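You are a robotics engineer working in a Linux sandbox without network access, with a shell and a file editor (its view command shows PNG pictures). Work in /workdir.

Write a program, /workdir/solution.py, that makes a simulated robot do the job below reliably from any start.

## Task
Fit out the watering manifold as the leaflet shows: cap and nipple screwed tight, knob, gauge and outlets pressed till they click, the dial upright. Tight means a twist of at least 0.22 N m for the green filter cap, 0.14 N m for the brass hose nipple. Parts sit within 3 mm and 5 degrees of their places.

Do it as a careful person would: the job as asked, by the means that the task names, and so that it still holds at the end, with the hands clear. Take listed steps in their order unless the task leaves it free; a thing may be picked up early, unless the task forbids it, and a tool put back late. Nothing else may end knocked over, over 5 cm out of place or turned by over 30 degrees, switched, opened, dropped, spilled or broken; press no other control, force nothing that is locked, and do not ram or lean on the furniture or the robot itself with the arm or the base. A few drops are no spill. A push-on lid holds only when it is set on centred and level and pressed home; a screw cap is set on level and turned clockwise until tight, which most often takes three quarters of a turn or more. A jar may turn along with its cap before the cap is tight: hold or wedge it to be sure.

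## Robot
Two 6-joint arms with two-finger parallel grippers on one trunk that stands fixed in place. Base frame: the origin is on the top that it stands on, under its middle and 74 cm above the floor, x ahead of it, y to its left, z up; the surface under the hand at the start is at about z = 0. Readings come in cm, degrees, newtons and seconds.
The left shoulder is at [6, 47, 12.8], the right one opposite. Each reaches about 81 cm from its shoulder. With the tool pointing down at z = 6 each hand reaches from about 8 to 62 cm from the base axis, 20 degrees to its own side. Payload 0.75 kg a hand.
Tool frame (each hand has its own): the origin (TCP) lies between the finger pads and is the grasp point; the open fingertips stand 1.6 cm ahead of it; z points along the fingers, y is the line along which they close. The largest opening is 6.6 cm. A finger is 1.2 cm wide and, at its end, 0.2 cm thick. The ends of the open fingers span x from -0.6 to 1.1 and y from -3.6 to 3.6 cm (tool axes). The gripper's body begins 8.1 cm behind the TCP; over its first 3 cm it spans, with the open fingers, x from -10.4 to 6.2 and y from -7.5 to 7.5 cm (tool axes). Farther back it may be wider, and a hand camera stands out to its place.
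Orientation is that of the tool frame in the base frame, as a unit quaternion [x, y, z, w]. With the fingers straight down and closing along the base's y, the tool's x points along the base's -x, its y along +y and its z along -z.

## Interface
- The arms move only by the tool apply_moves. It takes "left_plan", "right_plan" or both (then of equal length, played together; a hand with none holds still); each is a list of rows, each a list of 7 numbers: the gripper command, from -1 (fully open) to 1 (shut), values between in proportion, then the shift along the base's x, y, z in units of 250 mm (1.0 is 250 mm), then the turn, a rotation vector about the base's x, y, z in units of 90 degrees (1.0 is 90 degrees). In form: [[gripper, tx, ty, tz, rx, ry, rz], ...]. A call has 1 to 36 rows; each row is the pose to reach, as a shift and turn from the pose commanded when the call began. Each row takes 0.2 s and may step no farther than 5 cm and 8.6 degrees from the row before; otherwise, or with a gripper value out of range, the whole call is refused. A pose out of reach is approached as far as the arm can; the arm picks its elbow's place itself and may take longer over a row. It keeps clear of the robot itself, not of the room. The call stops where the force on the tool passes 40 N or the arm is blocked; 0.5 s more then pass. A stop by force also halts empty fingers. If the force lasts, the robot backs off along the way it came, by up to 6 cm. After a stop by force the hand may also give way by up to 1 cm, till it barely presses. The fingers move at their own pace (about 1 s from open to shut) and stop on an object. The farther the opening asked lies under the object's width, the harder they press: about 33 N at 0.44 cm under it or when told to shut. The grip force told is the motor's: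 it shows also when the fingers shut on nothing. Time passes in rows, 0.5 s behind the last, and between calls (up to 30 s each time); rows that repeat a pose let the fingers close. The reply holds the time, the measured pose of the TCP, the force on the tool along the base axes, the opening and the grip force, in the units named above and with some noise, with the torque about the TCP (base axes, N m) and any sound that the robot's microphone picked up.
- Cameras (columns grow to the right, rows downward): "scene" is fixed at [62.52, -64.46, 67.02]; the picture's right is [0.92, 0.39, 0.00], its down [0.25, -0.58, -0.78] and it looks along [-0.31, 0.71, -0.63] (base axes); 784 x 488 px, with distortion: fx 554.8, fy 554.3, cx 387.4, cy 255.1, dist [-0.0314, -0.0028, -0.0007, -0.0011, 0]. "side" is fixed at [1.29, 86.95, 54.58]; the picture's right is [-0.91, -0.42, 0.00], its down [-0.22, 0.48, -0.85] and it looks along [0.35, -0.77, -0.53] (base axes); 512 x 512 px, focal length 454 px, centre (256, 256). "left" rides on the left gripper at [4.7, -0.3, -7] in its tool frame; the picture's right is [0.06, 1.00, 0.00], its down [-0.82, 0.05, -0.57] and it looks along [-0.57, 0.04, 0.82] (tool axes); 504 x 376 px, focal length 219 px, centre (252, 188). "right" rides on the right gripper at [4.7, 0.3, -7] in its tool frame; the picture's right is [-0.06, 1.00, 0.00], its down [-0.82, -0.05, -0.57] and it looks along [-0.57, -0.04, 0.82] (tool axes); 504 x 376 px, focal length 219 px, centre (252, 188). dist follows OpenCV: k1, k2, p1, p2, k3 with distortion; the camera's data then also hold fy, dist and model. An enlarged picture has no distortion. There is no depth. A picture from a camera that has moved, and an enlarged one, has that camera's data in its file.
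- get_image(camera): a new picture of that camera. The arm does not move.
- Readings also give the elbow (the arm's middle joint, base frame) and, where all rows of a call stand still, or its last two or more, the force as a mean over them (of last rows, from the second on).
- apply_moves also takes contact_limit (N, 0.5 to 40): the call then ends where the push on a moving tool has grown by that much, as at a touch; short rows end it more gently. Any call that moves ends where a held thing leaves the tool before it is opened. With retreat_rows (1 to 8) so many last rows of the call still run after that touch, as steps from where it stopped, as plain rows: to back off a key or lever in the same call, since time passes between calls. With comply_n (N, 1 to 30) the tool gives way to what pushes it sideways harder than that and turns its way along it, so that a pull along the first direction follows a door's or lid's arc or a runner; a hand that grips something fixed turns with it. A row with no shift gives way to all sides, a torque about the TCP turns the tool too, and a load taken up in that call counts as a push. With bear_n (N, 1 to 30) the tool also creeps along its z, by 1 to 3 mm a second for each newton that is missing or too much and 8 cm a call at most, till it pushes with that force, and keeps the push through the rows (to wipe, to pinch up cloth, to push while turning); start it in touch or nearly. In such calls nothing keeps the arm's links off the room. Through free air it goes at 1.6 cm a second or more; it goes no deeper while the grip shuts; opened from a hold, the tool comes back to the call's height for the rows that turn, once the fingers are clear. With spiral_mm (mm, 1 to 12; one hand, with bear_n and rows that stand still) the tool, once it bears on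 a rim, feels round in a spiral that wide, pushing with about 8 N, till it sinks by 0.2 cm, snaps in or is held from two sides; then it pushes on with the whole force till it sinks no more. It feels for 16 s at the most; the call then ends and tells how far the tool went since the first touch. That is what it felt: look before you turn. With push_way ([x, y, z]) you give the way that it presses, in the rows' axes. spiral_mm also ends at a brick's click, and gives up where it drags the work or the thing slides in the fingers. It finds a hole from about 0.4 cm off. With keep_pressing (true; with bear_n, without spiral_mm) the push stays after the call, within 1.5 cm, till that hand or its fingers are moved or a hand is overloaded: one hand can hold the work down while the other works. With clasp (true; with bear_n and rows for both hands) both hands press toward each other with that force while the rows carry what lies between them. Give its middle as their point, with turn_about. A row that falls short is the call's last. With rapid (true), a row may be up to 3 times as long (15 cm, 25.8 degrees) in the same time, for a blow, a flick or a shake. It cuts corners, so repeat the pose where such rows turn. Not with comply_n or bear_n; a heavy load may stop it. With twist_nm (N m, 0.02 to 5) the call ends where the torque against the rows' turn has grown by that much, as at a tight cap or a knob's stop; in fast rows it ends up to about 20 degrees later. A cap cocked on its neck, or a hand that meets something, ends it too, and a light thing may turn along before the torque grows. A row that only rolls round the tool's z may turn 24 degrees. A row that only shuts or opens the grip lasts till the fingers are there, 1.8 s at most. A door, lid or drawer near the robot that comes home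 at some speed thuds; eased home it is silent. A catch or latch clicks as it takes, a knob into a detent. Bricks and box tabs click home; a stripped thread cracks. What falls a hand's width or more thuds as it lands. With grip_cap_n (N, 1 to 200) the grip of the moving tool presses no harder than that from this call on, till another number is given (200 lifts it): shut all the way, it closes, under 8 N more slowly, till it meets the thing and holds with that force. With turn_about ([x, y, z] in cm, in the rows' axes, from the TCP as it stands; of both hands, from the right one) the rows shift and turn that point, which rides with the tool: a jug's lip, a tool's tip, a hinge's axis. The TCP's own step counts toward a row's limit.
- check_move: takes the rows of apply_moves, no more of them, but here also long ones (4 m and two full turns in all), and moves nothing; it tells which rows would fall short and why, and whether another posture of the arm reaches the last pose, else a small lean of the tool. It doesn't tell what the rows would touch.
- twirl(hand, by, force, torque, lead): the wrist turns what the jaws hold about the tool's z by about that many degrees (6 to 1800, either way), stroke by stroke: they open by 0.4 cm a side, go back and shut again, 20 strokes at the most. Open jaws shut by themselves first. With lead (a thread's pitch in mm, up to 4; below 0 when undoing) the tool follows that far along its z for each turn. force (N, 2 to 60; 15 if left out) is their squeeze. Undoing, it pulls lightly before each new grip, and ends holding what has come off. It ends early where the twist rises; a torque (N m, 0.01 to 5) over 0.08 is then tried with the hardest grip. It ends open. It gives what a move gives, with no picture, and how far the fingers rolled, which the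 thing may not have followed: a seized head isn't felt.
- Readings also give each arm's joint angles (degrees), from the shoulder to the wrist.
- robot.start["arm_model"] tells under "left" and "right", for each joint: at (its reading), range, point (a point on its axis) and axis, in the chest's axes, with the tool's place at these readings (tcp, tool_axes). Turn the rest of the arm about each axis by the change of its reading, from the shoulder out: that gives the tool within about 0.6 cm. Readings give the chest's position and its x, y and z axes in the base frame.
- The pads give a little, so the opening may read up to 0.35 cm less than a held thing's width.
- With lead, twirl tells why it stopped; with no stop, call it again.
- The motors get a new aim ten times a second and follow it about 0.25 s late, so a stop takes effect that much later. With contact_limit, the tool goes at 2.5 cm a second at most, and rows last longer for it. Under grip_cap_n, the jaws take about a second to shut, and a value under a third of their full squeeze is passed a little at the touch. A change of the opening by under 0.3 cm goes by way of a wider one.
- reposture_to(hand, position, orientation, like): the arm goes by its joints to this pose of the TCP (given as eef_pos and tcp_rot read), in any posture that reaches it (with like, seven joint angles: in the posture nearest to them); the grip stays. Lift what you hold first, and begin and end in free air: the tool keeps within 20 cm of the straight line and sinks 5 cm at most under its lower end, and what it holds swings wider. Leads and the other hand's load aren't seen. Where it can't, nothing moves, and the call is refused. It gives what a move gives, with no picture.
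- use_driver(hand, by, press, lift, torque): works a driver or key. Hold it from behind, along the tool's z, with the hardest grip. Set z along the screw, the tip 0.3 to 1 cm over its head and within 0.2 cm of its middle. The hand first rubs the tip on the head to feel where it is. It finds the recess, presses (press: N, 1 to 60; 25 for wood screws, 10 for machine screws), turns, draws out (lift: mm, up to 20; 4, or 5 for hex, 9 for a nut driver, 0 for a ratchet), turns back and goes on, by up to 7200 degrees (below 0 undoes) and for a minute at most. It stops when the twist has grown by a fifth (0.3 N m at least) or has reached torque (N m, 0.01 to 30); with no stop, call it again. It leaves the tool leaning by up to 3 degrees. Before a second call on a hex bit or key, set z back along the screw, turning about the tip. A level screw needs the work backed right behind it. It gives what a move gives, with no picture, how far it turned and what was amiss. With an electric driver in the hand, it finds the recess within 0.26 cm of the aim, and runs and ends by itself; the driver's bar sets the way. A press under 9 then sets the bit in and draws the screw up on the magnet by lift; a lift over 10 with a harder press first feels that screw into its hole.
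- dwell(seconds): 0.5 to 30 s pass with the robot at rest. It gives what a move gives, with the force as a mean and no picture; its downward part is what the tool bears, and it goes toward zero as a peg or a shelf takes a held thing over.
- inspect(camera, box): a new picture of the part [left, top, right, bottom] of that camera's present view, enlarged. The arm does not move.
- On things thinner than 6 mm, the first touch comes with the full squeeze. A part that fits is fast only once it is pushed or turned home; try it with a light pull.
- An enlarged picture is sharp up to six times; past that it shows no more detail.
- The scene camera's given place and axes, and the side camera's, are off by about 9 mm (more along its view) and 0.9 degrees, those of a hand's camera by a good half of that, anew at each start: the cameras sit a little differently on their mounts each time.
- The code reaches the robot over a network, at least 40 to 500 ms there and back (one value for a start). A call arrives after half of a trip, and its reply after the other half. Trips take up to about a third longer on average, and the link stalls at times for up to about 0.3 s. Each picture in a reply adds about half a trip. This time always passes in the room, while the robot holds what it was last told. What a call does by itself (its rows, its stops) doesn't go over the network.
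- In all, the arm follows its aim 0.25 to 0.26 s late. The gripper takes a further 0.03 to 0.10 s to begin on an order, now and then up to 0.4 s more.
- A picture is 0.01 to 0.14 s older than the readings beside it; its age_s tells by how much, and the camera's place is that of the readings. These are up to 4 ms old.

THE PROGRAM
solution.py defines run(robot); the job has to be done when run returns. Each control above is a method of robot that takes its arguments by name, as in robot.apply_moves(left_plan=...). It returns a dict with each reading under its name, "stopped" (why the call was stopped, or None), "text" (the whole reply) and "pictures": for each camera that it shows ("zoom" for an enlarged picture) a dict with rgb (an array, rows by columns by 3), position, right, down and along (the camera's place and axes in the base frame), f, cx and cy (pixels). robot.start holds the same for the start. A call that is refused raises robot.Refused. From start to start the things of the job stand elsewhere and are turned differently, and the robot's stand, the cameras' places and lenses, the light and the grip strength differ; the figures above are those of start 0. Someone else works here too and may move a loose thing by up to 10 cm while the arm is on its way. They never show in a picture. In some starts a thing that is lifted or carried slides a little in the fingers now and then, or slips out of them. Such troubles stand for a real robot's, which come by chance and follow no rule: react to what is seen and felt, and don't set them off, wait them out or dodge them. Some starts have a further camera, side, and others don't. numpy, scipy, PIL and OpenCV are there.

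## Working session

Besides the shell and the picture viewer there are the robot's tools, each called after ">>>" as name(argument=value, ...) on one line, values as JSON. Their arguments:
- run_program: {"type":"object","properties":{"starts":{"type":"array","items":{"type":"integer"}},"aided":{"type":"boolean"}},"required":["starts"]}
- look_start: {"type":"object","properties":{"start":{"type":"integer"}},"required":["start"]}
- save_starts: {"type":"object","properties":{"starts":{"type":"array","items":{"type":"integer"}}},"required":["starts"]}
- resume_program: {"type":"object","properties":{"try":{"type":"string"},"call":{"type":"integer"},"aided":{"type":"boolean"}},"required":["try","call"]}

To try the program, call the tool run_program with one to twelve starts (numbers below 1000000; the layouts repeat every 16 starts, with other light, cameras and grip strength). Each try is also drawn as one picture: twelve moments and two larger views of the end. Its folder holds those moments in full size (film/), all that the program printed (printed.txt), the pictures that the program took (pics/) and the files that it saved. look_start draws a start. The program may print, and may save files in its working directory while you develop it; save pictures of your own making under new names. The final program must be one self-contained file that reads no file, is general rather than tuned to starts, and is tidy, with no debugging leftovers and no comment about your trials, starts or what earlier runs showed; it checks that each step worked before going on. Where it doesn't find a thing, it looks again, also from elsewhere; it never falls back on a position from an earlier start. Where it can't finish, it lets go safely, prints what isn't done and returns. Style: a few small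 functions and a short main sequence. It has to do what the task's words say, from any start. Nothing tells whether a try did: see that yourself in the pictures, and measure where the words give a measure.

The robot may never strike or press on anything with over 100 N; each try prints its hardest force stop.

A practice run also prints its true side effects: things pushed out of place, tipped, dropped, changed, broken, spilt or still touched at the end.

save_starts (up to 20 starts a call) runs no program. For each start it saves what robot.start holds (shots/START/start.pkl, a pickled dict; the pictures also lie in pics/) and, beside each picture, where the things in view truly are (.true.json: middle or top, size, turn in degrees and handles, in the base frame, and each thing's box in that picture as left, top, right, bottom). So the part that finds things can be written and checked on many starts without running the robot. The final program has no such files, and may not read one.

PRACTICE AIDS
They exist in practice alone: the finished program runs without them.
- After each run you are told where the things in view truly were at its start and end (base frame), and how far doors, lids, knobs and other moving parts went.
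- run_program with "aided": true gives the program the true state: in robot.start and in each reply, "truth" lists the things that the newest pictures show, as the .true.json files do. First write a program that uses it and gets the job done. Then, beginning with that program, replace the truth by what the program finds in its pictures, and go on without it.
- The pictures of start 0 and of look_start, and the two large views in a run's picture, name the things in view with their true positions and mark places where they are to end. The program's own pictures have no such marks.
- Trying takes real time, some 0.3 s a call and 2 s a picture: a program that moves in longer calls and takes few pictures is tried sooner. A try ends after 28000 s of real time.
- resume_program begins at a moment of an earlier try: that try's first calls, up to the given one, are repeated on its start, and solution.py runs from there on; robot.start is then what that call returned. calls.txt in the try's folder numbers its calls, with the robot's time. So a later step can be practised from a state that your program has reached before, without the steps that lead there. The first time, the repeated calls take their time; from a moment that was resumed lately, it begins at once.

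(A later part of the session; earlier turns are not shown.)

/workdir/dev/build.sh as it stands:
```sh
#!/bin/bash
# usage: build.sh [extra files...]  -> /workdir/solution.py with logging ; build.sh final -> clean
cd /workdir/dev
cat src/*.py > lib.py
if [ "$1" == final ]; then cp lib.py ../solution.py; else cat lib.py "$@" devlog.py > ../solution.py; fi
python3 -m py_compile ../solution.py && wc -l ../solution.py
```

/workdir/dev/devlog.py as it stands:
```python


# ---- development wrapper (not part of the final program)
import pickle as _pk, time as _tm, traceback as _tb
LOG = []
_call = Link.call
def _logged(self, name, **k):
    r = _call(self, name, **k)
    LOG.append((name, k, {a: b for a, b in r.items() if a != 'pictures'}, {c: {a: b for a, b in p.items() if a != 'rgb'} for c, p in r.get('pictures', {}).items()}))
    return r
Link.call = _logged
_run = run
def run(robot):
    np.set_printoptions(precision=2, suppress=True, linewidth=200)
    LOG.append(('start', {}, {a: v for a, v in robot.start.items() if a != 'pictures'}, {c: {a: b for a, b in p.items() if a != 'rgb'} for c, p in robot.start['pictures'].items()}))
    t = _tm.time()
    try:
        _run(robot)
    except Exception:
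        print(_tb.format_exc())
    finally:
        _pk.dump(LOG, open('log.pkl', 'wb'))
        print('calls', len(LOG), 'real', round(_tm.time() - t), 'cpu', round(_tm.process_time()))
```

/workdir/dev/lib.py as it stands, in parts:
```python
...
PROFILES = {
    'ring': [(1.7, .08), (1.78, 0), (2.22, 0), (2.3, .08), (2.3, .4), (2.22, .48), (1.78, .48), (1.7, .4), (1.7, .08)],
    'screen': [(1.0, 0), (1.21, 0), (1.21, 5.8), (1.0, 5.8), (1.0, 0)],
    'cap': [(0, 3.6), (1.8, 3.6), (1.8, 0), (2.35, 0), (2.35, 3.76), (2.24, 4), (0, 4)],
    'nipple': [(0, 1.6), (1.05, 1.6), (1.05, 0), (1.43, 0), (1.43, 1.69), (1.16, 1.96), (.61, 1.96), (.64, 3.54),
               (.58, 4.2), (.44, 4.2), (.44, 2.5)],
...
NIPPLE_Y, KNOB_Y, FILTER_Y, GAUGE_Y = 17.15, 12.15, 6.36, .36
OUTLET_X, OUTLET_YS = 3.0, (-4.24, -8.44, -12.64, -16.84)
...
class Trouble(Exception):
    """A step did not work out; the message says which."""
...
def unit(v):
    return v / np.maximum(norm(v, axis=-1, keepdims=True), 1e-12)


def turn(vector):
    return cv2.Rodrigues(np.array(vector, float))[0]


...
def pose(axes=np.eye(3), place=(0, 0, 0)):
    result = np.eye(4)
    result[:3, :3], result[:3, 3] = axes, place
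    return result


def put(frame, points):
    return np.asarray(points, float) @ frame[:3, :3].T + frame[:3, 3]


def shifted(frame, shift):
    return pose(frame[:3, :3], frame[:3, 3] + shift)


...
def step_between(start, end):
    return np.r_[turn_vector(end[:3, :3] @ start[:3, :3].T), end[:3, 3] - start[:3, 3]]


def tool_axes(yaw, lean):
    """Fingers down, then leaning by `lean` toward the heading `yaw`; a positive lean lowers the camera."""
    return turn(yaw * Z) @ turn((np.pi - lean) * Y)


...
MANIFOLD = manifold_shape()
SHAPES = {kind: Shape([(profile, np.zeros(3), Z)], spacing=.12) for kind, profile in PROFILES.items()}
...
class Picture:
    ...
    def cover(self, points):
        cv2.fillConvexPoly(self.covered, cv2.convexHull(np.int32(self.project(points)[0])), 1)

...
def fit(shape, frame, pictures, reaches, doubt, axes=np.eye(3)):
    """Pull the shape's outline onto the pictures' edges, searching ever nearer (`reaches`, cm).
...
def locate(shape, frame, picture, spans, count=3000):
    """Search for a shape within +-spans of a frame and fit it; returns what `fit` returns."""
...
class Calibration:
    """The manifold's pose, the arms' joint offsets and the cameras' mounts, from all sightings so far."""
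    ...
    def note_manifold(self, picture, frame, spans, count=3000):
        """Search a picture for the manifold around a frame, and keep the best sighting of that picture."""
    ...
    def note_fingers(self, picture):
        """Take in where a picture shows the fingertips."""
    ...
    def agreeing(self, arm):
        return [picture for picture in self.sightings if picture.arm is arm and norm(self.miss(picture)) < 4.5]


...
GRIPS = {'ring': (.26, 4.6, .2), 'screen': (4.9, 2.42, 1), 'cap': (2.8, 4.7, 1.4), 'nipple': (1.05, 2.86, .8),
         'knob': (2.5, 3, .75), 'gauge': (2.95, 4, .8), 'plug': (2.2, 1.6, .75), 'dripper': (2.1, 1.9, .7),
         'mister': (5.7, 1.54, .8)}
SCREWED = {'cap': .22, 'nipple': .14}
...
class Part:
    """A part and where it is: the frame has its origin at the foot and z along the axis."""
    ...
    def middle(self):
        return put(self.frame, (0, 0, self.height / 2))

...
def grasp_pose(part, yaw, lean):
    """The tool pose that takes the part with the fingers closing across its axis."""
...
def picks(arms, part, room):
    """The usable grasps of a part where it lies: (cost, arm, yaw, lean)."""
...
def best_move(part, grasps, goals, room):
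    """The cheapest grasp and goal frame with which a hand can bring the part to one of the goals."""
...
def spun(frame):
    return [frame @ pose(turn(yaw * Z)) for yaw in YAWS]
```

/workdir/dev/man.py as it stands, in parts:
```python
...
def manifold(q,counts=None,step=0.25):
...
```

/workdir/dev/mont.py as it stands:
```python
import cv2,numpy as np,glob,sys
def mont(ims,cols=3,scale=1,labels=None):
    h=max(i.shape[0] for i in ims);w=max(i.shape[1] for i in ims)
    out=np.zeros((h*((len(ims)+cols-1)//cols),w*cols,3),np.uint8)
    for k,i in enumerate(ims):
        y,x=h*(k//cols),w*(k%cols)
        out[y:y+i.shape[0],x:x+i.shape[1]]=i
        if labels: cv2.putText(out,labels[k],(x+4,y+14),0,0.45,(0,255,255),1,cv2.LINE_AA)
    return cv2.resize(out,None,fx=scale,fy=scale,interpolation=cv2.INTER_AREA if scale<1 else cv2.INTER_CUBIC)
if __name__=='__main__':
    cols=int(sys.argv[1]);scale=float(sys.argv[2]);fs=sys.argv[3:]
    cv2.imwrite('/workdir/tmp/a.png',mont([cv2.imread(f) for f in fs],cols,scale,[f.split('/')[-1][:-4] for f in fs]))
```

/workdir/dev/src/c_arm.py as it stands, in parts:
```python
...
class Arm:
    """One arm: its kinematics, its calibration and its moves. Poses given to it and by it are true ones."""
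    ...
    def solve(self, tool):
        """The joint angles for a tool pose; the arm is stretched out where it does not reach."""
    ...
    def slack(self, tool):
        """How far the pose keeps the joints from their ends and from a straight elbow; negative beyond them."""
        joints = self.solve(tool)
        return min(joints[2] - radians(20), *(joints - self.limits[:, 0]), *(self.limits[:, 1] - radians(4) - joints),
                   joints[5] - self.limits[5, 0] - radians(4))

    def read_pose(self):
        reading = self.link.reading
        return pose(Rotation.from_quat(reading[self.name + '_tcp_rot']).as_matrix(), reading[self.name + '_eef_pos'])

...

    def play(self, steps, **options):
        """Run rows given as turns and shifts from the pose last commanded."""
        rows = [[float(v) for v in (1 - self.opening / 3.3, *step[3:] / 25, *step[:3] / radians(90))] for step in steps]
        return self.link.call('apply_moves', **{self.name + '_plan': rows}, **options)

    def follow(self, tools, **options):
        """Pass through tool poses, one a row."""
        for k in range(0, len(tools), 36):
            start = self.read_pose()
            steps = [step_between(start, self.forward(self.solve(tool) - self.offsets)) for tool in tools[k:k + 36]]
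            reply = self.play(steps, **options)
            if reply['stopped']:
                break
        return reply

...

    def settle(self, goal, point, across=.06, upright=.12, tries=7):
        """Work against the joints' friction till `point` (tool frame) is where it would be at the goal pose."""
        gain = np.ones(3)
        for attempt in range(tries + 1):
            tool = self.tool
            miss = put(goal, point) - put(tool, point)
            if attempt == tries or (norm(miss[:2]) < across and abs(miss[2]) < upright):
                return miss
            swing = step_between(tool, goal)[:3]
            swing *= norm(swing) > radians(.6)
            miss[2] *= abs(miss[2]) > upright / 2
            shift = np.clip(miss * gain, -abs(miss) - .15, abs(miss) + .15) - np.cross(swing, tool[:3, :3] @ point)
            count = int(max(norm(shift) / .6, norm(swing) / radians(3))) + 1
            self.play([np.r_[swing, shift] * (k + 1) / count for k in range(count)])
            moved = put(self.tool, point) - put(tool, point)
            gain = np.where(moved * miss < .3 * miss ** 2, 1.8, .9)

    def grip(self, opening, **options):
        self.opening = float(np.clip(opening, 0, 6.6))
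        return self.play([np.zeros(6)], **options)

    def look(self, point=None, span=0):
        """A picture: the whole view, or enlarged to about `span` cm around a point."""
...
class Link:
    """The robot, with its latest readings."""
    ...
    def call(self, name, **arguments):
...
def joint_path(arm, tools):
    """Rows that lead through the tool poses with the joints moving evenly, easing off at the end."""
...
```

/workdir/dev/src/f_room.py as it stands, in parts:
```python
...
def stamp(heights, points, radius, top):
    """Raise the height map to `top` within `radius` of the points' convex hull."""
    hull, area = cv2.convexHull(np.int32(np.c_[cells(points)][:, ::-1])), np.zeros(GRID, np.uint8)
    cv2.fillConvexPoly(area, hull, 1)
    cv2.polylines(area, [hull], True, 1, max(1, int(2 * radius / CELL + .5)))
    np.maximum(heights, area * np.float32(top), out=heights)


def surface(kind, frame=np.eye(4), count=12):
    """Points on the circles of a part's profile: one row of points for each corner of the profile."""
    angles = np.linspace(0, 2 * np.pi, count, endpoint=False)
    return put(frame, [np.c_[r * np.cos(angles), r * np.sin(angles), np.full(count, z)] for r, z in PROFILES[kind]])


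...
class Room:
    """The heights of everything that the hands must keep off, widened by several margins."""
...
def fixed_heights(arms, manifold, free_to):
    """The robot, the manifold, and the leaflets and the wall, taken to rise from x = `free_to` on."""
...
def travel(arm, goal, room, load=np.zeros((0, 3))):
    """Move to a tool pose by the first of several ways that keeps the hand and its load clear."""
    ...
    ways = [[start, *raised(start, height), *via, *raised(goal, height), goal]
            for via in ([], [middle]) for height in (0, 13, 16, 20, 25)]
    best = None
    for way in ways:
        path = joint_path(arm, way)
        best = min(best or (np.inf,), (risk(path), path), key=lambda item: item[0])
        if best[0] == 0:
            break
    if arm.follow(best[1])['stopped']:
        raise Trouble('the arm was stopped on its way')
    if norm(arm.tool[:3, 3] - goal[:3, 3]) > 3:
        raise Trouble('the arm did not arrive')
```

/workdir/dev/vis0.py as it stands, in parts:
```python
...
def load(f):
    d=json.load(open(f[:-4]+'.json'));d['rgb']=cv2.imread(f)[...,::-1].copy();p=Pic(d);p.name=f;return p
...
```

```bash
cd /workdir; grep -A12 "== cap" runs/009_start4/say.txt | sed 's/right_eef_pos.*right_finger_force: [0-9.-]*//' | cut -c1-700; python3 - <<'E'
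import pickle
L=pickle.load(open('/workdir/runs/009_start4/log.pkl','rb'))
for n in range(108,128):
    name,kw,rep,p=L[n]
    for t in rep.get('truth') or []:
        if 'cap' in t['name'] or 'ring' in t['name']: print(n,name,{k:v for k,v in t.items() if k not in('box','size')})
E
```

```text
== cap left 0.2 [0. 0.] call 98 125.1
measure cap 0.71 [-0.69  0.22  0.18]
measure cap 0.73 [-0.   -0.13 -0.05]
settle 5 [-0.06  0.04  0.11]
grip 4.52 20.5
held 0.83 [-0.65  0.76  0.01] [-0.12 -0.02 -0.01] [-0.07  0.01  2.89] man 0.82 [ 0.05 -0.1   0.05] w 4.52
settle 1 [-0.03 -0.    0.2 ]
held 0.81 [ 0.13  0.63 -0.  ] [ 0.02 -0.01 -0.01] [-0.05 -0.    2.88] man 0.77 [ 0.06 -0.14  0.04] w 4.52
settle 0 [-0.   -0.03  0.18]
[-0.12 -0.03  0.55] time_s: 145.5 | left_eef_pos: [35.88, 10.29, 9.48] | left_force: [-0.2, -0.3, 11.3] | left_mean force: [1.06, -1.26, 6.41] | left_moment: [0.24, 0.1, -0.06] | left_width: 4.51 | left_finger_force: 21.1 | 
[-0.33  0.01  1.1 ] time_s: 197.1 | left_eef_pos: [35.94, 10.06, 10.03] | left_force: [-1.3, 1.2, -0.3] | left_mean force: [-0.88, 1.05, -0.41] | left_moment: [-0.1, -0.15, 0.03] | left_width: 6.58 | left_finger_force: 0.1 |  | fingers rolled: 400.0 | strokes: 4
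[-0.25  0.03  1.36] time_s: 235.8 | left_eef_pos: [35.91, 10.13, 10.28] | left_force: [0.5, 0.0, 0.1] | left_mean force: [0.64, -0.11, 1.3] | left_moment: [0.04, -0.03, -0.01] | left_width: 6.58 | left_finger_force: 0.0 |  | fingers rolled: 400.0 | strokes: 4
[-1.12  0.77  2.93] time_s: 300.3 | left_eef_pos: [35.35, 9.1, 11.86] | left_force: [-1.6, 1.3, 0.2] | left_mean force: [-1.08, 1.8, 0.05] | left_moment: [-0.09, -0.06, 0.01] | left_width: 0.01 | left_finger_force: 16.8 |  | fingers rolled: 290.0 | strokes: 4 | stopped: the grip shut on nothing
108 apply_moves {'name': 'orange seal ring', 'centre': [36.6, 10.3, 6.5], 'yaw': 6.0, 'tilt': 27, 'foot_top_z': [4.8, 8.2]}
108 apply_moves {'name': 'green filter cap', 'centre': [19.8, 19.9, 2.0], 'yaw': 113.0, 'tilt': 0, 'foot_top_z': [0.0, 4.0]}
109 apply_moves {'name': 'orange seal ring', 'centre': [36.6, 10.3, 6.5], 'yaw': 6.0, 'tilt': 27, 'foot_top_z': [4.8, 8.2]}
109 apply_moves {'name': 'green filter cap', 'centre': [19.7, 20.0, 5.6], 'yaw': 113.0, 'tilt': 0, 'foot_top_z': [3.6, 7.6]}
110 apply_moves {'name': 'orange seal ring', 'centre': [36.6, 10.3, 6.5], 'yaw': 6.0, 'tilt': 27, 'foot_top_z': [4.8, 8.2]}
110 apply_moves {'name': 'green filter cap', 'centre': [36.3, 10.2, 10.9], 'yaw': 106.0, 'tilt': 1, 'foot_top_z': [8.8, 12.9]}
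111 inspect {'name': 'orange seal ring', 'centre': [36.6, 10.3, 6.5], 'yaw': 6.0, 'tilt': 27, 'foot_top_z': [4.8, 8.2]}
111 inspect {'name': 'green filter cap', 'centre': [36.3, 10.2, 10.9], 'yaw': 106.0, 'tilt': 1, 'foot_top_z': [8.8, 12.9]}
112 inspect {'name': 'orange seal ring', 'centre': [36.6, 10.3, 6.5], 'yaw': 6.0, 'tilt': 27, 'foot_top_z': [4.8, 8.2]}
112 inspect {'name': 'green filter cap', 'centre': [36.3, 10.2, 10.9], 'yaw': 106.0, 'tilt': 1, 'foot_top_z': [8.8, 12.9]}
113 apply_moves {'name': 'orange seal ring', 'centre': [36.6, 10.3, 6.5], 'yaw': 6.0, 'tilt': 27, 'foot_top_z': [4.8, 8.2]}
113 apply_moves {'name': 'green filter cap', 'centre': [36.4, 10.3, 10.0], 'yaw': 105.0, 'tilt': 1, 'foot_top_z': [7.9, 12.0]}
114 apply_moves {'name': 'orange seal ring', 'centre': [36.6, 10.3, 7.2], 'yaw': 3.0, 'tilt': 1, 'foot_top_z': [6.9, 7.4]}
114 apply_moves {'name': 'green filter cap', 'centre': [36.4, 10.5, 9.4], 'yaw': 106.0, 'tilt': 1, 'foot_top_z': [7.4, 11.4]}
115 inspect {'name': 'orange seal ring', 'centre': [36.6, 10.3, 7.2], 'yaw': 4.0, 'tilt': 1, 'foot_top_z': [6.9, 7.4]}
115 inspect {'name': 'green filter cap', 'centre': [36.4, 10.5, 9.4], 'yaw': 106.0, 'tilt': 1, 'foot_top_z': [7.4, 11.4]}
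116 inspect {'name': 'orange seal ring', 'centre': [36.5, 10.4, 5.6], 'yaw': 3.0, 'tilt': 3, 'foot_top_z': [5.2, 6.0]}
116 inspect {'name': 'green filter cap', 'centre': [36.5, 10.5, 9.4], 'yaw': 106.0, 'tilt': 1, 'foot_top_z': [7.4, 11.4]}
117 apply_moves {'name': 'orange seal ring', 'centre': [36.5, 10.4, 5.5], 'yaw': 3.0, 'tilt': 0, 'foot_top_z': [5.2, 5.7]}
117 apply_moves {'name': 'green filter cap', 'centre': [36.5, 10.4, 8.3], 'yaw': 106.0, 'tilt': 0, 'foot_top_z': [6.3, 10.3]}
118 twirl {'name': 'orange seal ring', 'centre': [36.5, 10.4, 5.5], 'yaw': 3.0, 'tilt': 0, 'foot_top_z': [5.2, 5.7]}
118 twirl {'name': 'green filter cap', 'centre': [36.5, 10.4, 8.1], 'yaw': 67.0, 'tilt': 0, 'foot_top_z': [6.1, 10.1]}
119 inspect {'name': 'orange seal ring', 'centre': [36.5, 10.4, 5.5], 'yaw': 3.0, 'tilt': 0, 'foot_top_z': [5.2, 5.7]}
119 inspect {'name': 'green filter cap', 'centre': [36.5, 10.4, 8.1], 'yaw': 67.0, 'tilt': 0, 'foot_top_z': [6.1, 10.1]}
120 twirl {'name': 'orange seal ring', 'centre': [36.5, 10.4, 5.5], 'yaw': 3.0, 'tilt': 0, 'foot_top_z': [5.2, 5.7]}
120 twirl {'name': 'green filter cap', 'centre': [36.5, 10.4, 7.9], 'yaw': 29.0, 'tilt': 0, 'foot_top_z': [5.9, 9.9]}
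121 inspect {'name': 'orange seal ring', 'centre': [36.5, 10.4, 5.5], 'yaw': 3.0, 'tilt': 0, 'foot_top_z': [5.2, 5.7]}
121 inspect {'name': 'green filter cap', 'centre': [36.5, 10.4, 7.9], 'yaw': 29.0, 'tilt': 0, 'foot_top_z': [5.9, 9.9]}
122 twirl {'name': 'orange seal ring', 'centre': [36.5, 10.4, 5.5], 'yaw': 3.0, 'tilt': 0, 'foot_top_z': [5.2, 5.7]}
122 twirl {'name': 'green filter cap', 'centre': [36.5, 10.4, 7.7], 'yaw': 96.0, 'tilt': 0, 'foot_top_z': [5.7, 9.7]}
123 inspect {'name': 'orange seal ring', 'centre': [36.5, 10.4, 5.5], 'yaw': 3.0, 'tilt': 0, 'foot_top_z': [5.2, 5.7]}
123 inspect {'name': 'green filter cap', 'centre': [36.5, 10.4, 7.7], 'yaw': 96.0, 'tilt': 0, 'foot_top_z': [5.7, 9.7]}
124 apply_moves {'name': 'orange seal ring', 'centre': [36.5, 10.4, 5.5], 'yaw': 3.0, 'tilt': 0, 'foot_top_z': [5.2, 5.7]}
124 apply_moves {'name': 'green filter cap', 'centre': [36.5, 10.4, 7.7], 'yaw': 96.0, 'tilt': 0, 'foot_top_z': [5.7, 9.7]}
125 apply_moves {'name': 'orange seal ring', 'centre': [36.5, 10.4, 5.5], 'yaw': 3.0, 'tilt': 0, 'foot_top_z': [5.2, 5.7]}
125 apply_moves {'name': 'green filter cap', 'centre': [36.5, 10.4, 7.7], 'yaw': 96.0, 'tilt': 0, 'foot_top_z': [5.7, 9.7]}
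126 inspect {'name': 'orange seal ring', 'centre': [36.5, 10.4, 5.5], 'yaw': 3.0, 'tilt': 0, 'foot_top_z': [5.2, 5.7]}
126 inspect {'name': 'green filter cap', 'centre': [36.5, 10.4, 7.7], 'yaw': 96.0, 'tilt': 0, 'foot_top_z': [5.7, 9.7]}
127 apply_moves {'name': 'orange seal ring', 'centre': [36.5, 10.4, 5.5], 'yaw': 3.0, 'tilt': 0, 'foot_top_z': [5.2, 5.7]}
127 apply_moves {'name': 'green filter cap', 'centre': [36.5, 10.4, 7.7], 'yaw': 96.0, 'tilt': 0, 'foot_top_z': [5.7, 9.7]}
```

```bash
cd /workdir; python3 dev/mont.py 4 0.5 $(for i in $(seq 0 15); do ls shots/$i/pics/*scene.png; done); python3 - <<'E'
import json,glob,pickle,numpy as np
for i in range(16):
    f=glob.glob(f'/workdir/shots/{i}/pics/*scene.true.json')[0]
    T=json.load(open(f)); T=T if isinstance(T,list) else T.get('things',T)
    seen={}
    for f in glob.glob(f'/workdir/shots/{i}/pics/*.true.json'):
        T=json.load(open(f)); T=T if isinstance(T,list) else T['things']
        for t in T: seen[(t['name'],tuple(t['centre']))]=t
    L=[t for t in seen.values() if 'leaflet' in t['name']]
    P=[t for t in seen.values() if t['name'].split()[-1] in('ring','screen','cap','nipple','knob','gauge','plug','dripper','mister')]
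    far=sorted(P,key=lambda t:-t['centre'][0])[:2]
    print(i,len(P),[(t['centre'],t['size'],t['yaw']) for t in L],[(t['name'].split()[-1],t['centre'][:2]) for t in far])
s=pickle.load(open('/workdir/shots/0/start.pkl','rb'));print(s['arm_model']['left']['range'])
E
```

```text
0 14 [] [('screen', [55.2, 41.6]), ('plug', [49.8, -1.1])]
1 14 [] [('gauge', [55.6, 30.6]), ('knob', [50.6, 5.2])]
2 14 [] [('knob', [58.8, 43.9]), ('dripper', [47.5, -1.2])]
3 14 [] [('gauge', [51.3, 43.9]), ('mister', [47.2, -35.0])]
4 14 [] [('screen', [60.7, 25.4]), ('dripper', [53.7, -34.4])]
5 14 [] [('nipple', [53.9, 46.7]), ('plug', [50.9, -1.3])]
6 14 [([64.2, 4.5, 13.3], [42.0, 19.3, 26.5], -89.0)] [('dripper', [58.1, -26.7]), ('gauge', [49.9, 4.1])]
7 14 [] [('nipple', [50.3, -5.1]), ('gauge', [47.9, 34.8])]
8 14 [([62.4, -2.9, 13.3], [42.0, 19.3, 26.5], -89.0)] [('dripper', [59.1, -35.3]), ('dripper', [46.9, -23.4])]
9 14 [([58.6, 4.2, 13.3], [42.0, 19.3, 26.5], -86.0)] [('gauge', [54.6, 30.0]), ('dripper', [47.9, -28.5])]
10 14 [([58.1, -5.0, 13.3], [42.0, 19.3, 26.5], -91.0)] [('nipple', [58.9, 31.2]), ('dripper', [51.9, -34.6])]
11 14 [([59.1, -7.3, 13.3], [42.0, 19.3, 26.5], -90.0)] [('mister', [48.8, -37.1]), ('mister', [48.1, -42.6])]
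12 14 [] [('nipple', [49.1, 34.4]), ('plug', [44.6, -11.6])]
13 14 [([62.5, 10.1, 13.3], [42.0, 19.3, 26.5], -92.0)] [('plug', [48.0, -31.5]), ('mister', [47.6, -22.3])]
14 14 [([58.3, 7.3, 13.3], [42.0, 19.3, 26.5], -91.0)] [('knob', [50.5, 32.7]), ('mister', [49.5, -30.0])]
15 14 [] [('ring', [60.5, 43.3]), ('cap', [49.8, 29.1])]
[[-175.0, 175.0], [-104.0, 70.0], [0.0, 0.0], [2.0, 178.0], [-175.0, 175.0], [-105.0, 126.0], [-175.0, 175.0]]
```

View /workdir/tmp/a.png

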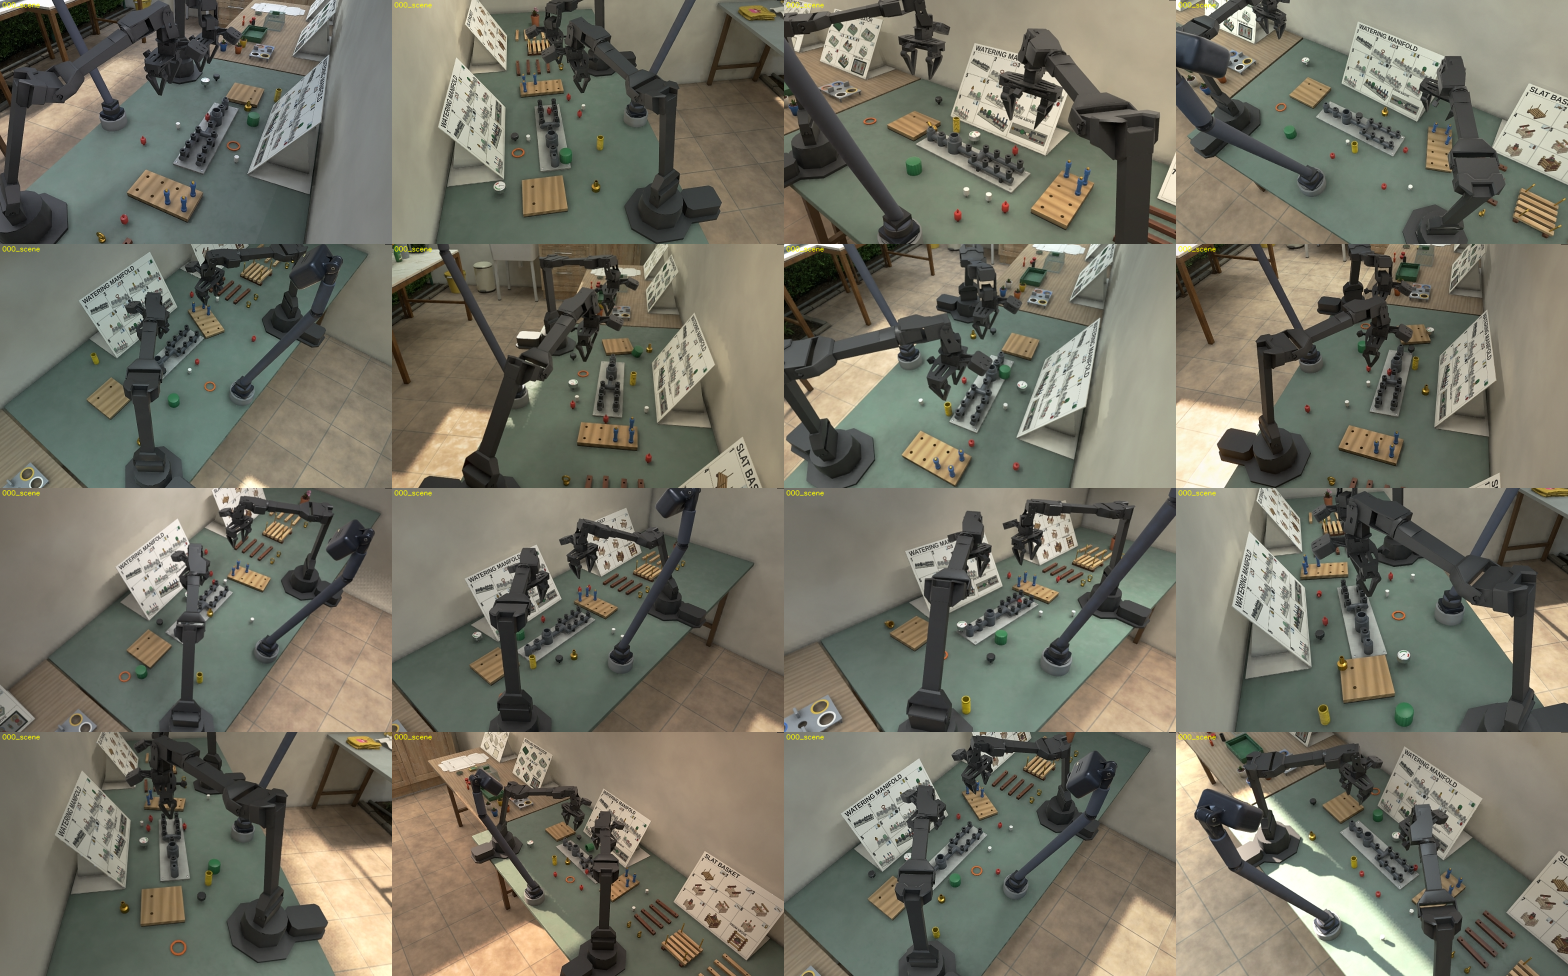

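```bash
cd /workdir; python3 - <<'E'
s=open('dev/src/c_arm.py').read()
a=s.index('    def settle(');b=s.index('    def grip(')
s=s[:a]+'''    def ease(self, goal, point, gain=1):
        """Back off and ease in to where `point` (tool frame) is at the goal pose.

        The joints stick, but they come to rest alike when they arrive alike, and then go on straight down.
        """
        tool = self.tool
        miss = np.r_[step_between(tool, goal)[:3], put(goal, point) - put(tool, point)] * gain
        back = np.r_[radians(3) * unit((tool[:3, 3] - self.shoulder) * [1, 1, 0]), 2.5 * Z]
        count = int(max(norm((miss + back)[3:]) / 3, norm((miss + back)[:3]) / radians(6))) + 1
        steps = [*np.linspace(0, miss + back, count + 1)[1:], *(miss + k * back for k in (1, .6, .25, .08, 0))]
        self.demand(self.play([step - np.r_[0, 0, 0, np.cross(step[:3], tool[:3, :3] @ point)] for step in steps]))

    def settle(self, goal, point, across=.08):
        """Ease in again and again till `point` is where it would be at the goal pose."""
        for gain in (1, 1, .7, .7, .7):
            miss = put(goal, point) - put(self.tool, point)
            if norm(miss[:2]) < across and abs(miss[2]) < .25:
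                break
            self.ease(goal, point, gain)

    def sink(self, depth, pace=.5, **options):
        """Go straight down from the pose last commanded; up for a negative depth."""
        count = int(abs(depth) / pace) + 1
        return self.play([np.r_[0, 0, 0, -depth * Z] * (k + 1) / count for k in range(count)], **options)

    def bear(self, force, rows=6, **options):
        return self.play([np.zeros(6)] * rows, bear_n=force, push_way=[0, 0, -1], **options)

    def demand(self, reply):
        if reply['stopped']:
            raise Trouble(f'the {self.name} arm was stopped: {reply["stopped"]}')

'''+s[b:]
s=s.replace('''        rows = [[float(v) for v in (1 - self.opening / 3.3, *step[3:] / 25, *step[:3] / radians(90))] for step in steps]
        return self.link.call('apply_moves', **{self.name + '_plan': rows}, **options)
''','''        rows = [[float(v) for v in (1 - self.opening / 3.3, *step[3:] / 25, *step[:3] / radians(90))] for step in steps]
        return self.link.call(tool, **{self.name + '_plan': rows}, **options)
''').replace("def play(self, steps, **options):","def play(self, steps, tool='apply_moves', **options):")
open('dev/src/c_arm.py','w').write(s)
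s=open('dev/src/f_room.py').read()
s=s.replace('''    if arm.follow(best[1])['stopped']:
        raise Trouble('the arm was stopped on its way')
''','''    arm.demand(arm.follow(best[1]))
''')
open('dev/src/f_room.py','w').write(s)
E
cat > dev/x4.py <<'E'
def say(*a):
    print(*a, file=open('say.txt', 'a'))

SURVEY = ((14, 21, -8), (28, 21, 0), (40, 21, 4), (48, 22, 10), (49, 44, 6), (41, 44, 0), (28, 44, 0))

class Job:
    def __init__(self, robot):
        self.link = Link(robot)
        self.arms = [Arm(self.link, 'left'), Arm(self.link, 'right')]
        self.cal = Calibration(self.arms)
        self.parts = []

    def room(self, without=None):
        free_to = max([47.5] + ([without.middle[0] + 3] if without else []))
        heights = fixed_heights(self.arms, self.cal.manifold, free_to)
        for part in self.parts:
            if part is not without:
                points = surface(part.kind, part.frame).reshape(-1, 3)
                stamp(heights, points, 0, points[:, 2].max())
        return Room(heights)

    def park(self, arm):
        goal = pose(tool_axes(0, 0), (30, 50 * arm.side, 26))
        if norm(arm.tool[:3, 3] - goal[:3, 3]) > 8:
            travel(arm, goal, self.room())

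    def use(self, arm):
        self.park(self.arms[arm.side > 0])

    def calibrate(self, arm):
        s, cal = arm.side, self.cal
        self.use(arm)
        travel(arm, pose(tool_axes(0, radians(12)), (30, 10 * s, 28)), self.room())
        for w in (3., 6.6):
            arm.grip(w)
            say('fingers', round(cal.note_fingers(arm.look(put(arm.tool, (0, 0, .8)), w + 1)), 2))
        ps = [arm.look()]
        if cal.manifold is None: cal.note_manifold(ps[0], pose(place=(35, 4, 0)), (.09, .09, .3, 8, 15, 1.2), 30000)
        else: cal.note_manifold(ps[0], cal.manifold, (.09, .09, .2, 4, 4, 1.5), 15000)
        for y, yaw, lean, d in ((0, 0, 20, 17), (0, -50, 25, 15), (3, -100, 0, 15), (10, -40, -10, 14), (5, 70, 10, 15)):
            target = put(cal.manifold, (0, y * s, 4))
            for k in range(30):
                A = tool_axes(radians(yaw * s), radians(lean))
                G = pose(A, target - d * A[:, 2] - 1.5 * A[:, 0])
                if arm.slack(G) > radians(5): break
                target = target + unit((arm.shoulder - target) * [1, 1, 0])
            travel(arm, G, self.room())
            ps.append(arm.look())
            cal.note_manifold(ps[-1], cal.manifold, (.08, .08, .1, 2.5, 2.5, 1.5), 8000)
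        for p in ps:
            if p not in cal.agreeing(arm): cal.note_manifold(p, cal.manifold, (.02, .02, .02, .6, .6, .6))
        say(' '.join('%.2f/%.1f' % (cal.sightings[p][-1], norm(cal.miss(p))) if p in cal.sightings else '-' for p in ps))
        for x, y, lean in SURVEY:
            travel(arm, pose(tool_axes(0, radians(lean)), (x, y * s, 28)), self.room())
            arm.look()
        if s < 0:
            travel(arm, pose(tool_axes(radians(15), radians(35)), (36, -6, 26)), self.room())
            arm.look(np.array([58, 0, 8.]), 34)
        v = cal.values
        say(np.degrees(v[:9]), v[9:12], '\n', np.degrees(v[12:21]), v[21:24], cal.manifold[:3, 3])
        _pk.dump((cal.guess, v), open('cal.pkl', 'wb'))


def truth_parts():
    seen = {}
    for _, _, r, _ in LOG:
        for t in r.get('truth') or []:
            seen[(t['name'], round(t['centre'][0]), round(t['centre'][1]))] = t
    parts = []
    for t in seen.values():
        kind = t['name'].split()[-1]
        if kind in PROFILES and t['tilt'] < 3:
            parts.append(Part(kind, pose(turn(radians(t['yaw']) * Z), (*t['centre'][:2], t['foot_top_z'][0]))))
    return parts


def tr(kind, near):
    T = [t for t in LOG[-1][2].get('truth') or [] if t['name'].endswith(kind)]
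    if not T: return None
    t = min(T, key=lambda t: norm(np.array(t['centre'][:2]) - near[:2]))
    return 'T%s tilt %s yaw %s z%s' % (t['centre'][:2], t['tilt'], t['yaw'], t['foot_top_z'])


def brief(r, arm):
    n = arm.name
    rest = [l for l in r['text'].split('\n') if not any(k in l for k in ('left_', 'right_', 'chest', 'allow', 'truth', 'time_s')) and l.strip()]
    return 't%.0f F%s M%s w%.2f %s' % (r['time_s'], r.get(n + '_mean force', r[n + '_force']), r[n + '_moment'], r[n + '_width'], rest)


def measure(arm, part, span=1.2):
    p = arm.look(part.middle, max(part.height, 2 * part.radius) + 4)
    W, share, H = locate(SHAPES[part.kind], part.frame, p, (.003, .003, .003, span, span, .15))
    say('measure', part.kind, round(share, 2), W[:3, 3] - part.frame[:3, 3], tr(part.kind, W[:3, 3]))
    part.frame = W
    return share


def screw(job, arm, kind, local, held, depth):
    axis = local[:3, 3]
    r = arm.bear(4, 8); say(depth(), brief(r, arm), tr(kind, axis))
    total = 0
    for stroke in range(12):
        roll = arm.solve(arm.tool)[5]
        room = np.degrees(radians(150) - roll)
        if room > 30:
            n = int(min(room, 280) // 14)
            z = arm.read_pose()[:3, 2]
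            r = arm.play([np.r_[z * radians(14) * (k + 1), 0, 0, 0] for k in range(n)], bear_n=3, twist_nm=SCREWED[kind] * .6)
            total += np.degrees(arm.solve(arm.tool)[5] - roll)
            say('stroke', round(total), depth(), brief(r, arm), tr(kind, axis))
            if r['stopped']:
                for k in range(14):
                    roll = arm.solve(arm.tool)[5]
                    if roll > radians(165): break
                    z = arm.read_pose()[:3, 2]
                    r = arm.play([np.r_[z * radians(3) * (k + 1), 0, 0, 0] for k in range(2)])
                    total += np.degrees(arm.solve(arm.tool)[5] - roll)
                    say('  more', round(total), brief(r, arm), tr(kind, axis))
                    if r[arm.name + '_moment'][2] > SCREWED[kind] * 2.2: return
                else:
                    if abs(r[arm.name + '_moment'][2]) > SCREWED[kind]: return
        foot = (arm.tool @ held)[:3, 3]
        arm.grip(GRIPS[kind][1] + 1.2)
        roll = arm.solve(arm.tool)[5]
        n = int((roll - radians(-140)) // radians(22))
        z = arm.read_pose()[:3, 2]
        arm.play([np.r_[-z * radians(22) * (k + 1), 0, 0, 0] for k in range(n)])
        d0 = depth()
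        arm.grip(0)
        say('regrip', d0, depth(), np.degrees(arm.tool[:2, 2]))


def run(robot):
    job = Job(robot)
    for arm in job.arms:
        job.calibrate(arm)
    job.parts = truth_parts()
    todo = [('ring', 0, FILTER_Y, 5.2, 6.93), ('screen', 0, FILTER_Y, 3.3, 6.93), ('cap', 0, FILTER_Y, 5.7, 9.2), ('nipple', 0, NIPPLE_Y, 4.6, 5.8),
            ('knob', 0, KNOB_Y, 4.2, 5.4), ('gauge', 0, GAUGE_Y, 4.2, 5.4), ('plug', 3, OUTLET_YS[1], 4.2, 5.4), ('plug', -3, OUTLET_YS[2], 4.2, 5.4),
            ('dripper', -3, OUTLET_YS[0], 4.2, 5.4), ('dripper', -3, OUTLET_YS[1], 4.2, 5.4), ('dripper', -3, OUTLET_YS[3], 4.2, 5.4),
            ('mister', 3, OUTLET_YS[0], 4.2, 5.4), ('mister', 3, OUTLET_YS[2], 4.2, 5.4), ('mister', 3, OUTLET_YS[3], 4.2, 5.4)]
    for kind, x, y, z, mouth in todo:
      try:
        goal = job.cal.manifold @ pose(place=(x, y, z))
        options = []
        for part in job.parts:
            if part.kind == kind and not part.seated:
                room = job.room(part)
                g = [o for o in picks(job.arms, part, room) if kind not in SCREWED or o[3] == 0]
                m = best_move(part, g, spun(goal), room)
                if m: options.append((m, part, room))
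                else: say('  none for', kind, part.frame[:3, 3], len(g))
        if not options:
            say('no plan', kind); continue
        (cost, arm, yaw, lean, goal), part, room = min(options, key=lambda o: o[0][0])
        say('\n==', kind, arm.name, round(cost, 1), np.degrees([yaw, lean]), 'call', len(LOG), job.link.reading['time_s'])
        job.use(arm)
        arm.opening = part.opening
        G = grasp_pose(part, yaw, lean)
        r = arm.follow(joint_path(arm, [arm.tool, shifted(G, 12 * Z), G])[::-3][::-1], tool='check_move')
        say('check', list(r), r['text'][:300])
        over = part.height - GRIPS[kind][0] + GRIPS[kind][2] + .6
        travel(arm, shifted(G, (over + 4.5) * Z), room)
        if measure(arm, part, 2) < .45: part.seated = True; continue
        tip = np.array([.4, 0, 1.3])
        arm.ease(shifted(grasp_pose(part, yaw, lean), (over + 1.2) * Z), tip)
        if measure(arm, part, .5) < .45: part.seated = True; continue
        G = grasp_pose(part, yaw, lean)
        n = len(LOG); arm.settle(shifted(G, over * Z), tip, .12)
        arm.sink(put(arm.tool, tip)[2] - put(G, tip)[2])
        d = put(arm.tool, tip)[2] - put(G, tip)[2]
        if d > .08: arm.sink(d)
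        say('settle', len(LOG) - n, put(arm.tool, tip) - put(G, tip), round(d, 2))
        r = arm.grip(0)
        held = inv(arm.tool) @ part.frame
        say('grip', arm.width, r[arm.name + '_finger_force'], tr(kind, G[:3, 3]))
        if arm.width < 1: arm.grip(4); arm.sink(-6); part.seated = True; continue
        arm.sink(-4, 1.5)
        travel(arm, shifted(goal, (mouth - z + 4) * Z) @ inv(held), room, surface(kind, held).reshape(-1, 3))
        local = goal
        for k in range(3):
            G = shifted(local, (mouth - z + .5) * Z) @ inv(held)
            n = len(LOG)
            if k == 0: arm.ease(shifted(G, 1.3 * Z), held[:3, 3])
            else: arm.settle(G, held[:3, 3])
            say('settle', len(LOG) - n, put(arm.tool, held[:3, 3]) - put(G, held[:3, 3]))
            if k == 2: break
            p = arm.look(put(arm.tool @ held, (0, 0, part.height / 2 - 1)), max(11, part.height + 5))
            W, share, H = fit(SHAPES[kind], p.tool @ held, [p], (.3, .2, .1, .05), (.02, .03, .02, .3, .2, .3), p.tool[:3, :3])
            e = step_between(held, inv(p.tool) @ W); held = inv(p.tool) @ W
            p.cover(surface(kind, p.tool @ held).reshape(-1, 3))
            for q in job.parts:
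                if q is not part: p.cover(surface(q.kind, q.frame).reshape(-1, 3))
            M, sh, H = fit(MANIFOLD, job.cal.manifold, [p], (.3, .2, .1, .05), (.005,) * 3 + (.2,) * 3)
            local = M @ inv(job.cal.manifold) @ goal
            say('held', round(share, 2), np.degrees(e[:3]), e[3:], 'man', round(sh, 2), (local - goal)[:3, 3], 'w', arm.width, tr(kind, goal[:3, 3]))
        if kind == 'gauge': arm.look(put(arm.tool @ held, (0, 0, 3.9)), 5)
        depth = lambda: (arm.tool @ held)[:3, 3] - local[:3, 3]
        if kind == 'ring':
            r = arm.sink(depth()[2] - .1, .3); say(depth(), brief(r, arm), tr(kind, goal[:3, 3]))
        elif kind in SCREWED:
            if kind == 'cap': arm.sink(depth()[2] - 1.6); say(depth())
            screw(job, arm, kind, local, held, depth)
        else:
            r = arm.bear(4, 12 if kind == 'screen' else 6); say(4, depth(), brief(r, arm), tr(kind, goal[:3, 3]))
            if depth()[2] > mouth - z - .35:
                r = arm.bear(6, spiral_mm=3); say('spiral', depth(), brief(r, arm), tr(kind, goal[:3, 3]))
            for force in (8, 12, 17, 24) if kind != 'screen' else (4,):
                if r.get('heard'): break
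                r = arm.bear(force, 6); say(force, depth(), brief(r, arm), tr(kind, goal[:3, 3]))
        r = arm.grip(GRIPS[kind][1] + .8)
        part.frame = local if kind != 'screen' else arm.tool @ held; part.seated = True
        r = arm.sink(-5, 1.2); say(brief(r, arm))
        measure(arm, part, .3)
      except Trouble as t:
        say('TROUBLE', t); arm.grip(4); arm.sink(-5); part.seated = True
    for arm in job.arms:
        job.park(arm)
E
sed -i "s/            if reply\['stopped'\]:/            if reply.get('stopped'):/" dev/src/c_arm.py; dev/build.sh x4.py
```

```text
1006 ../solution.py
```

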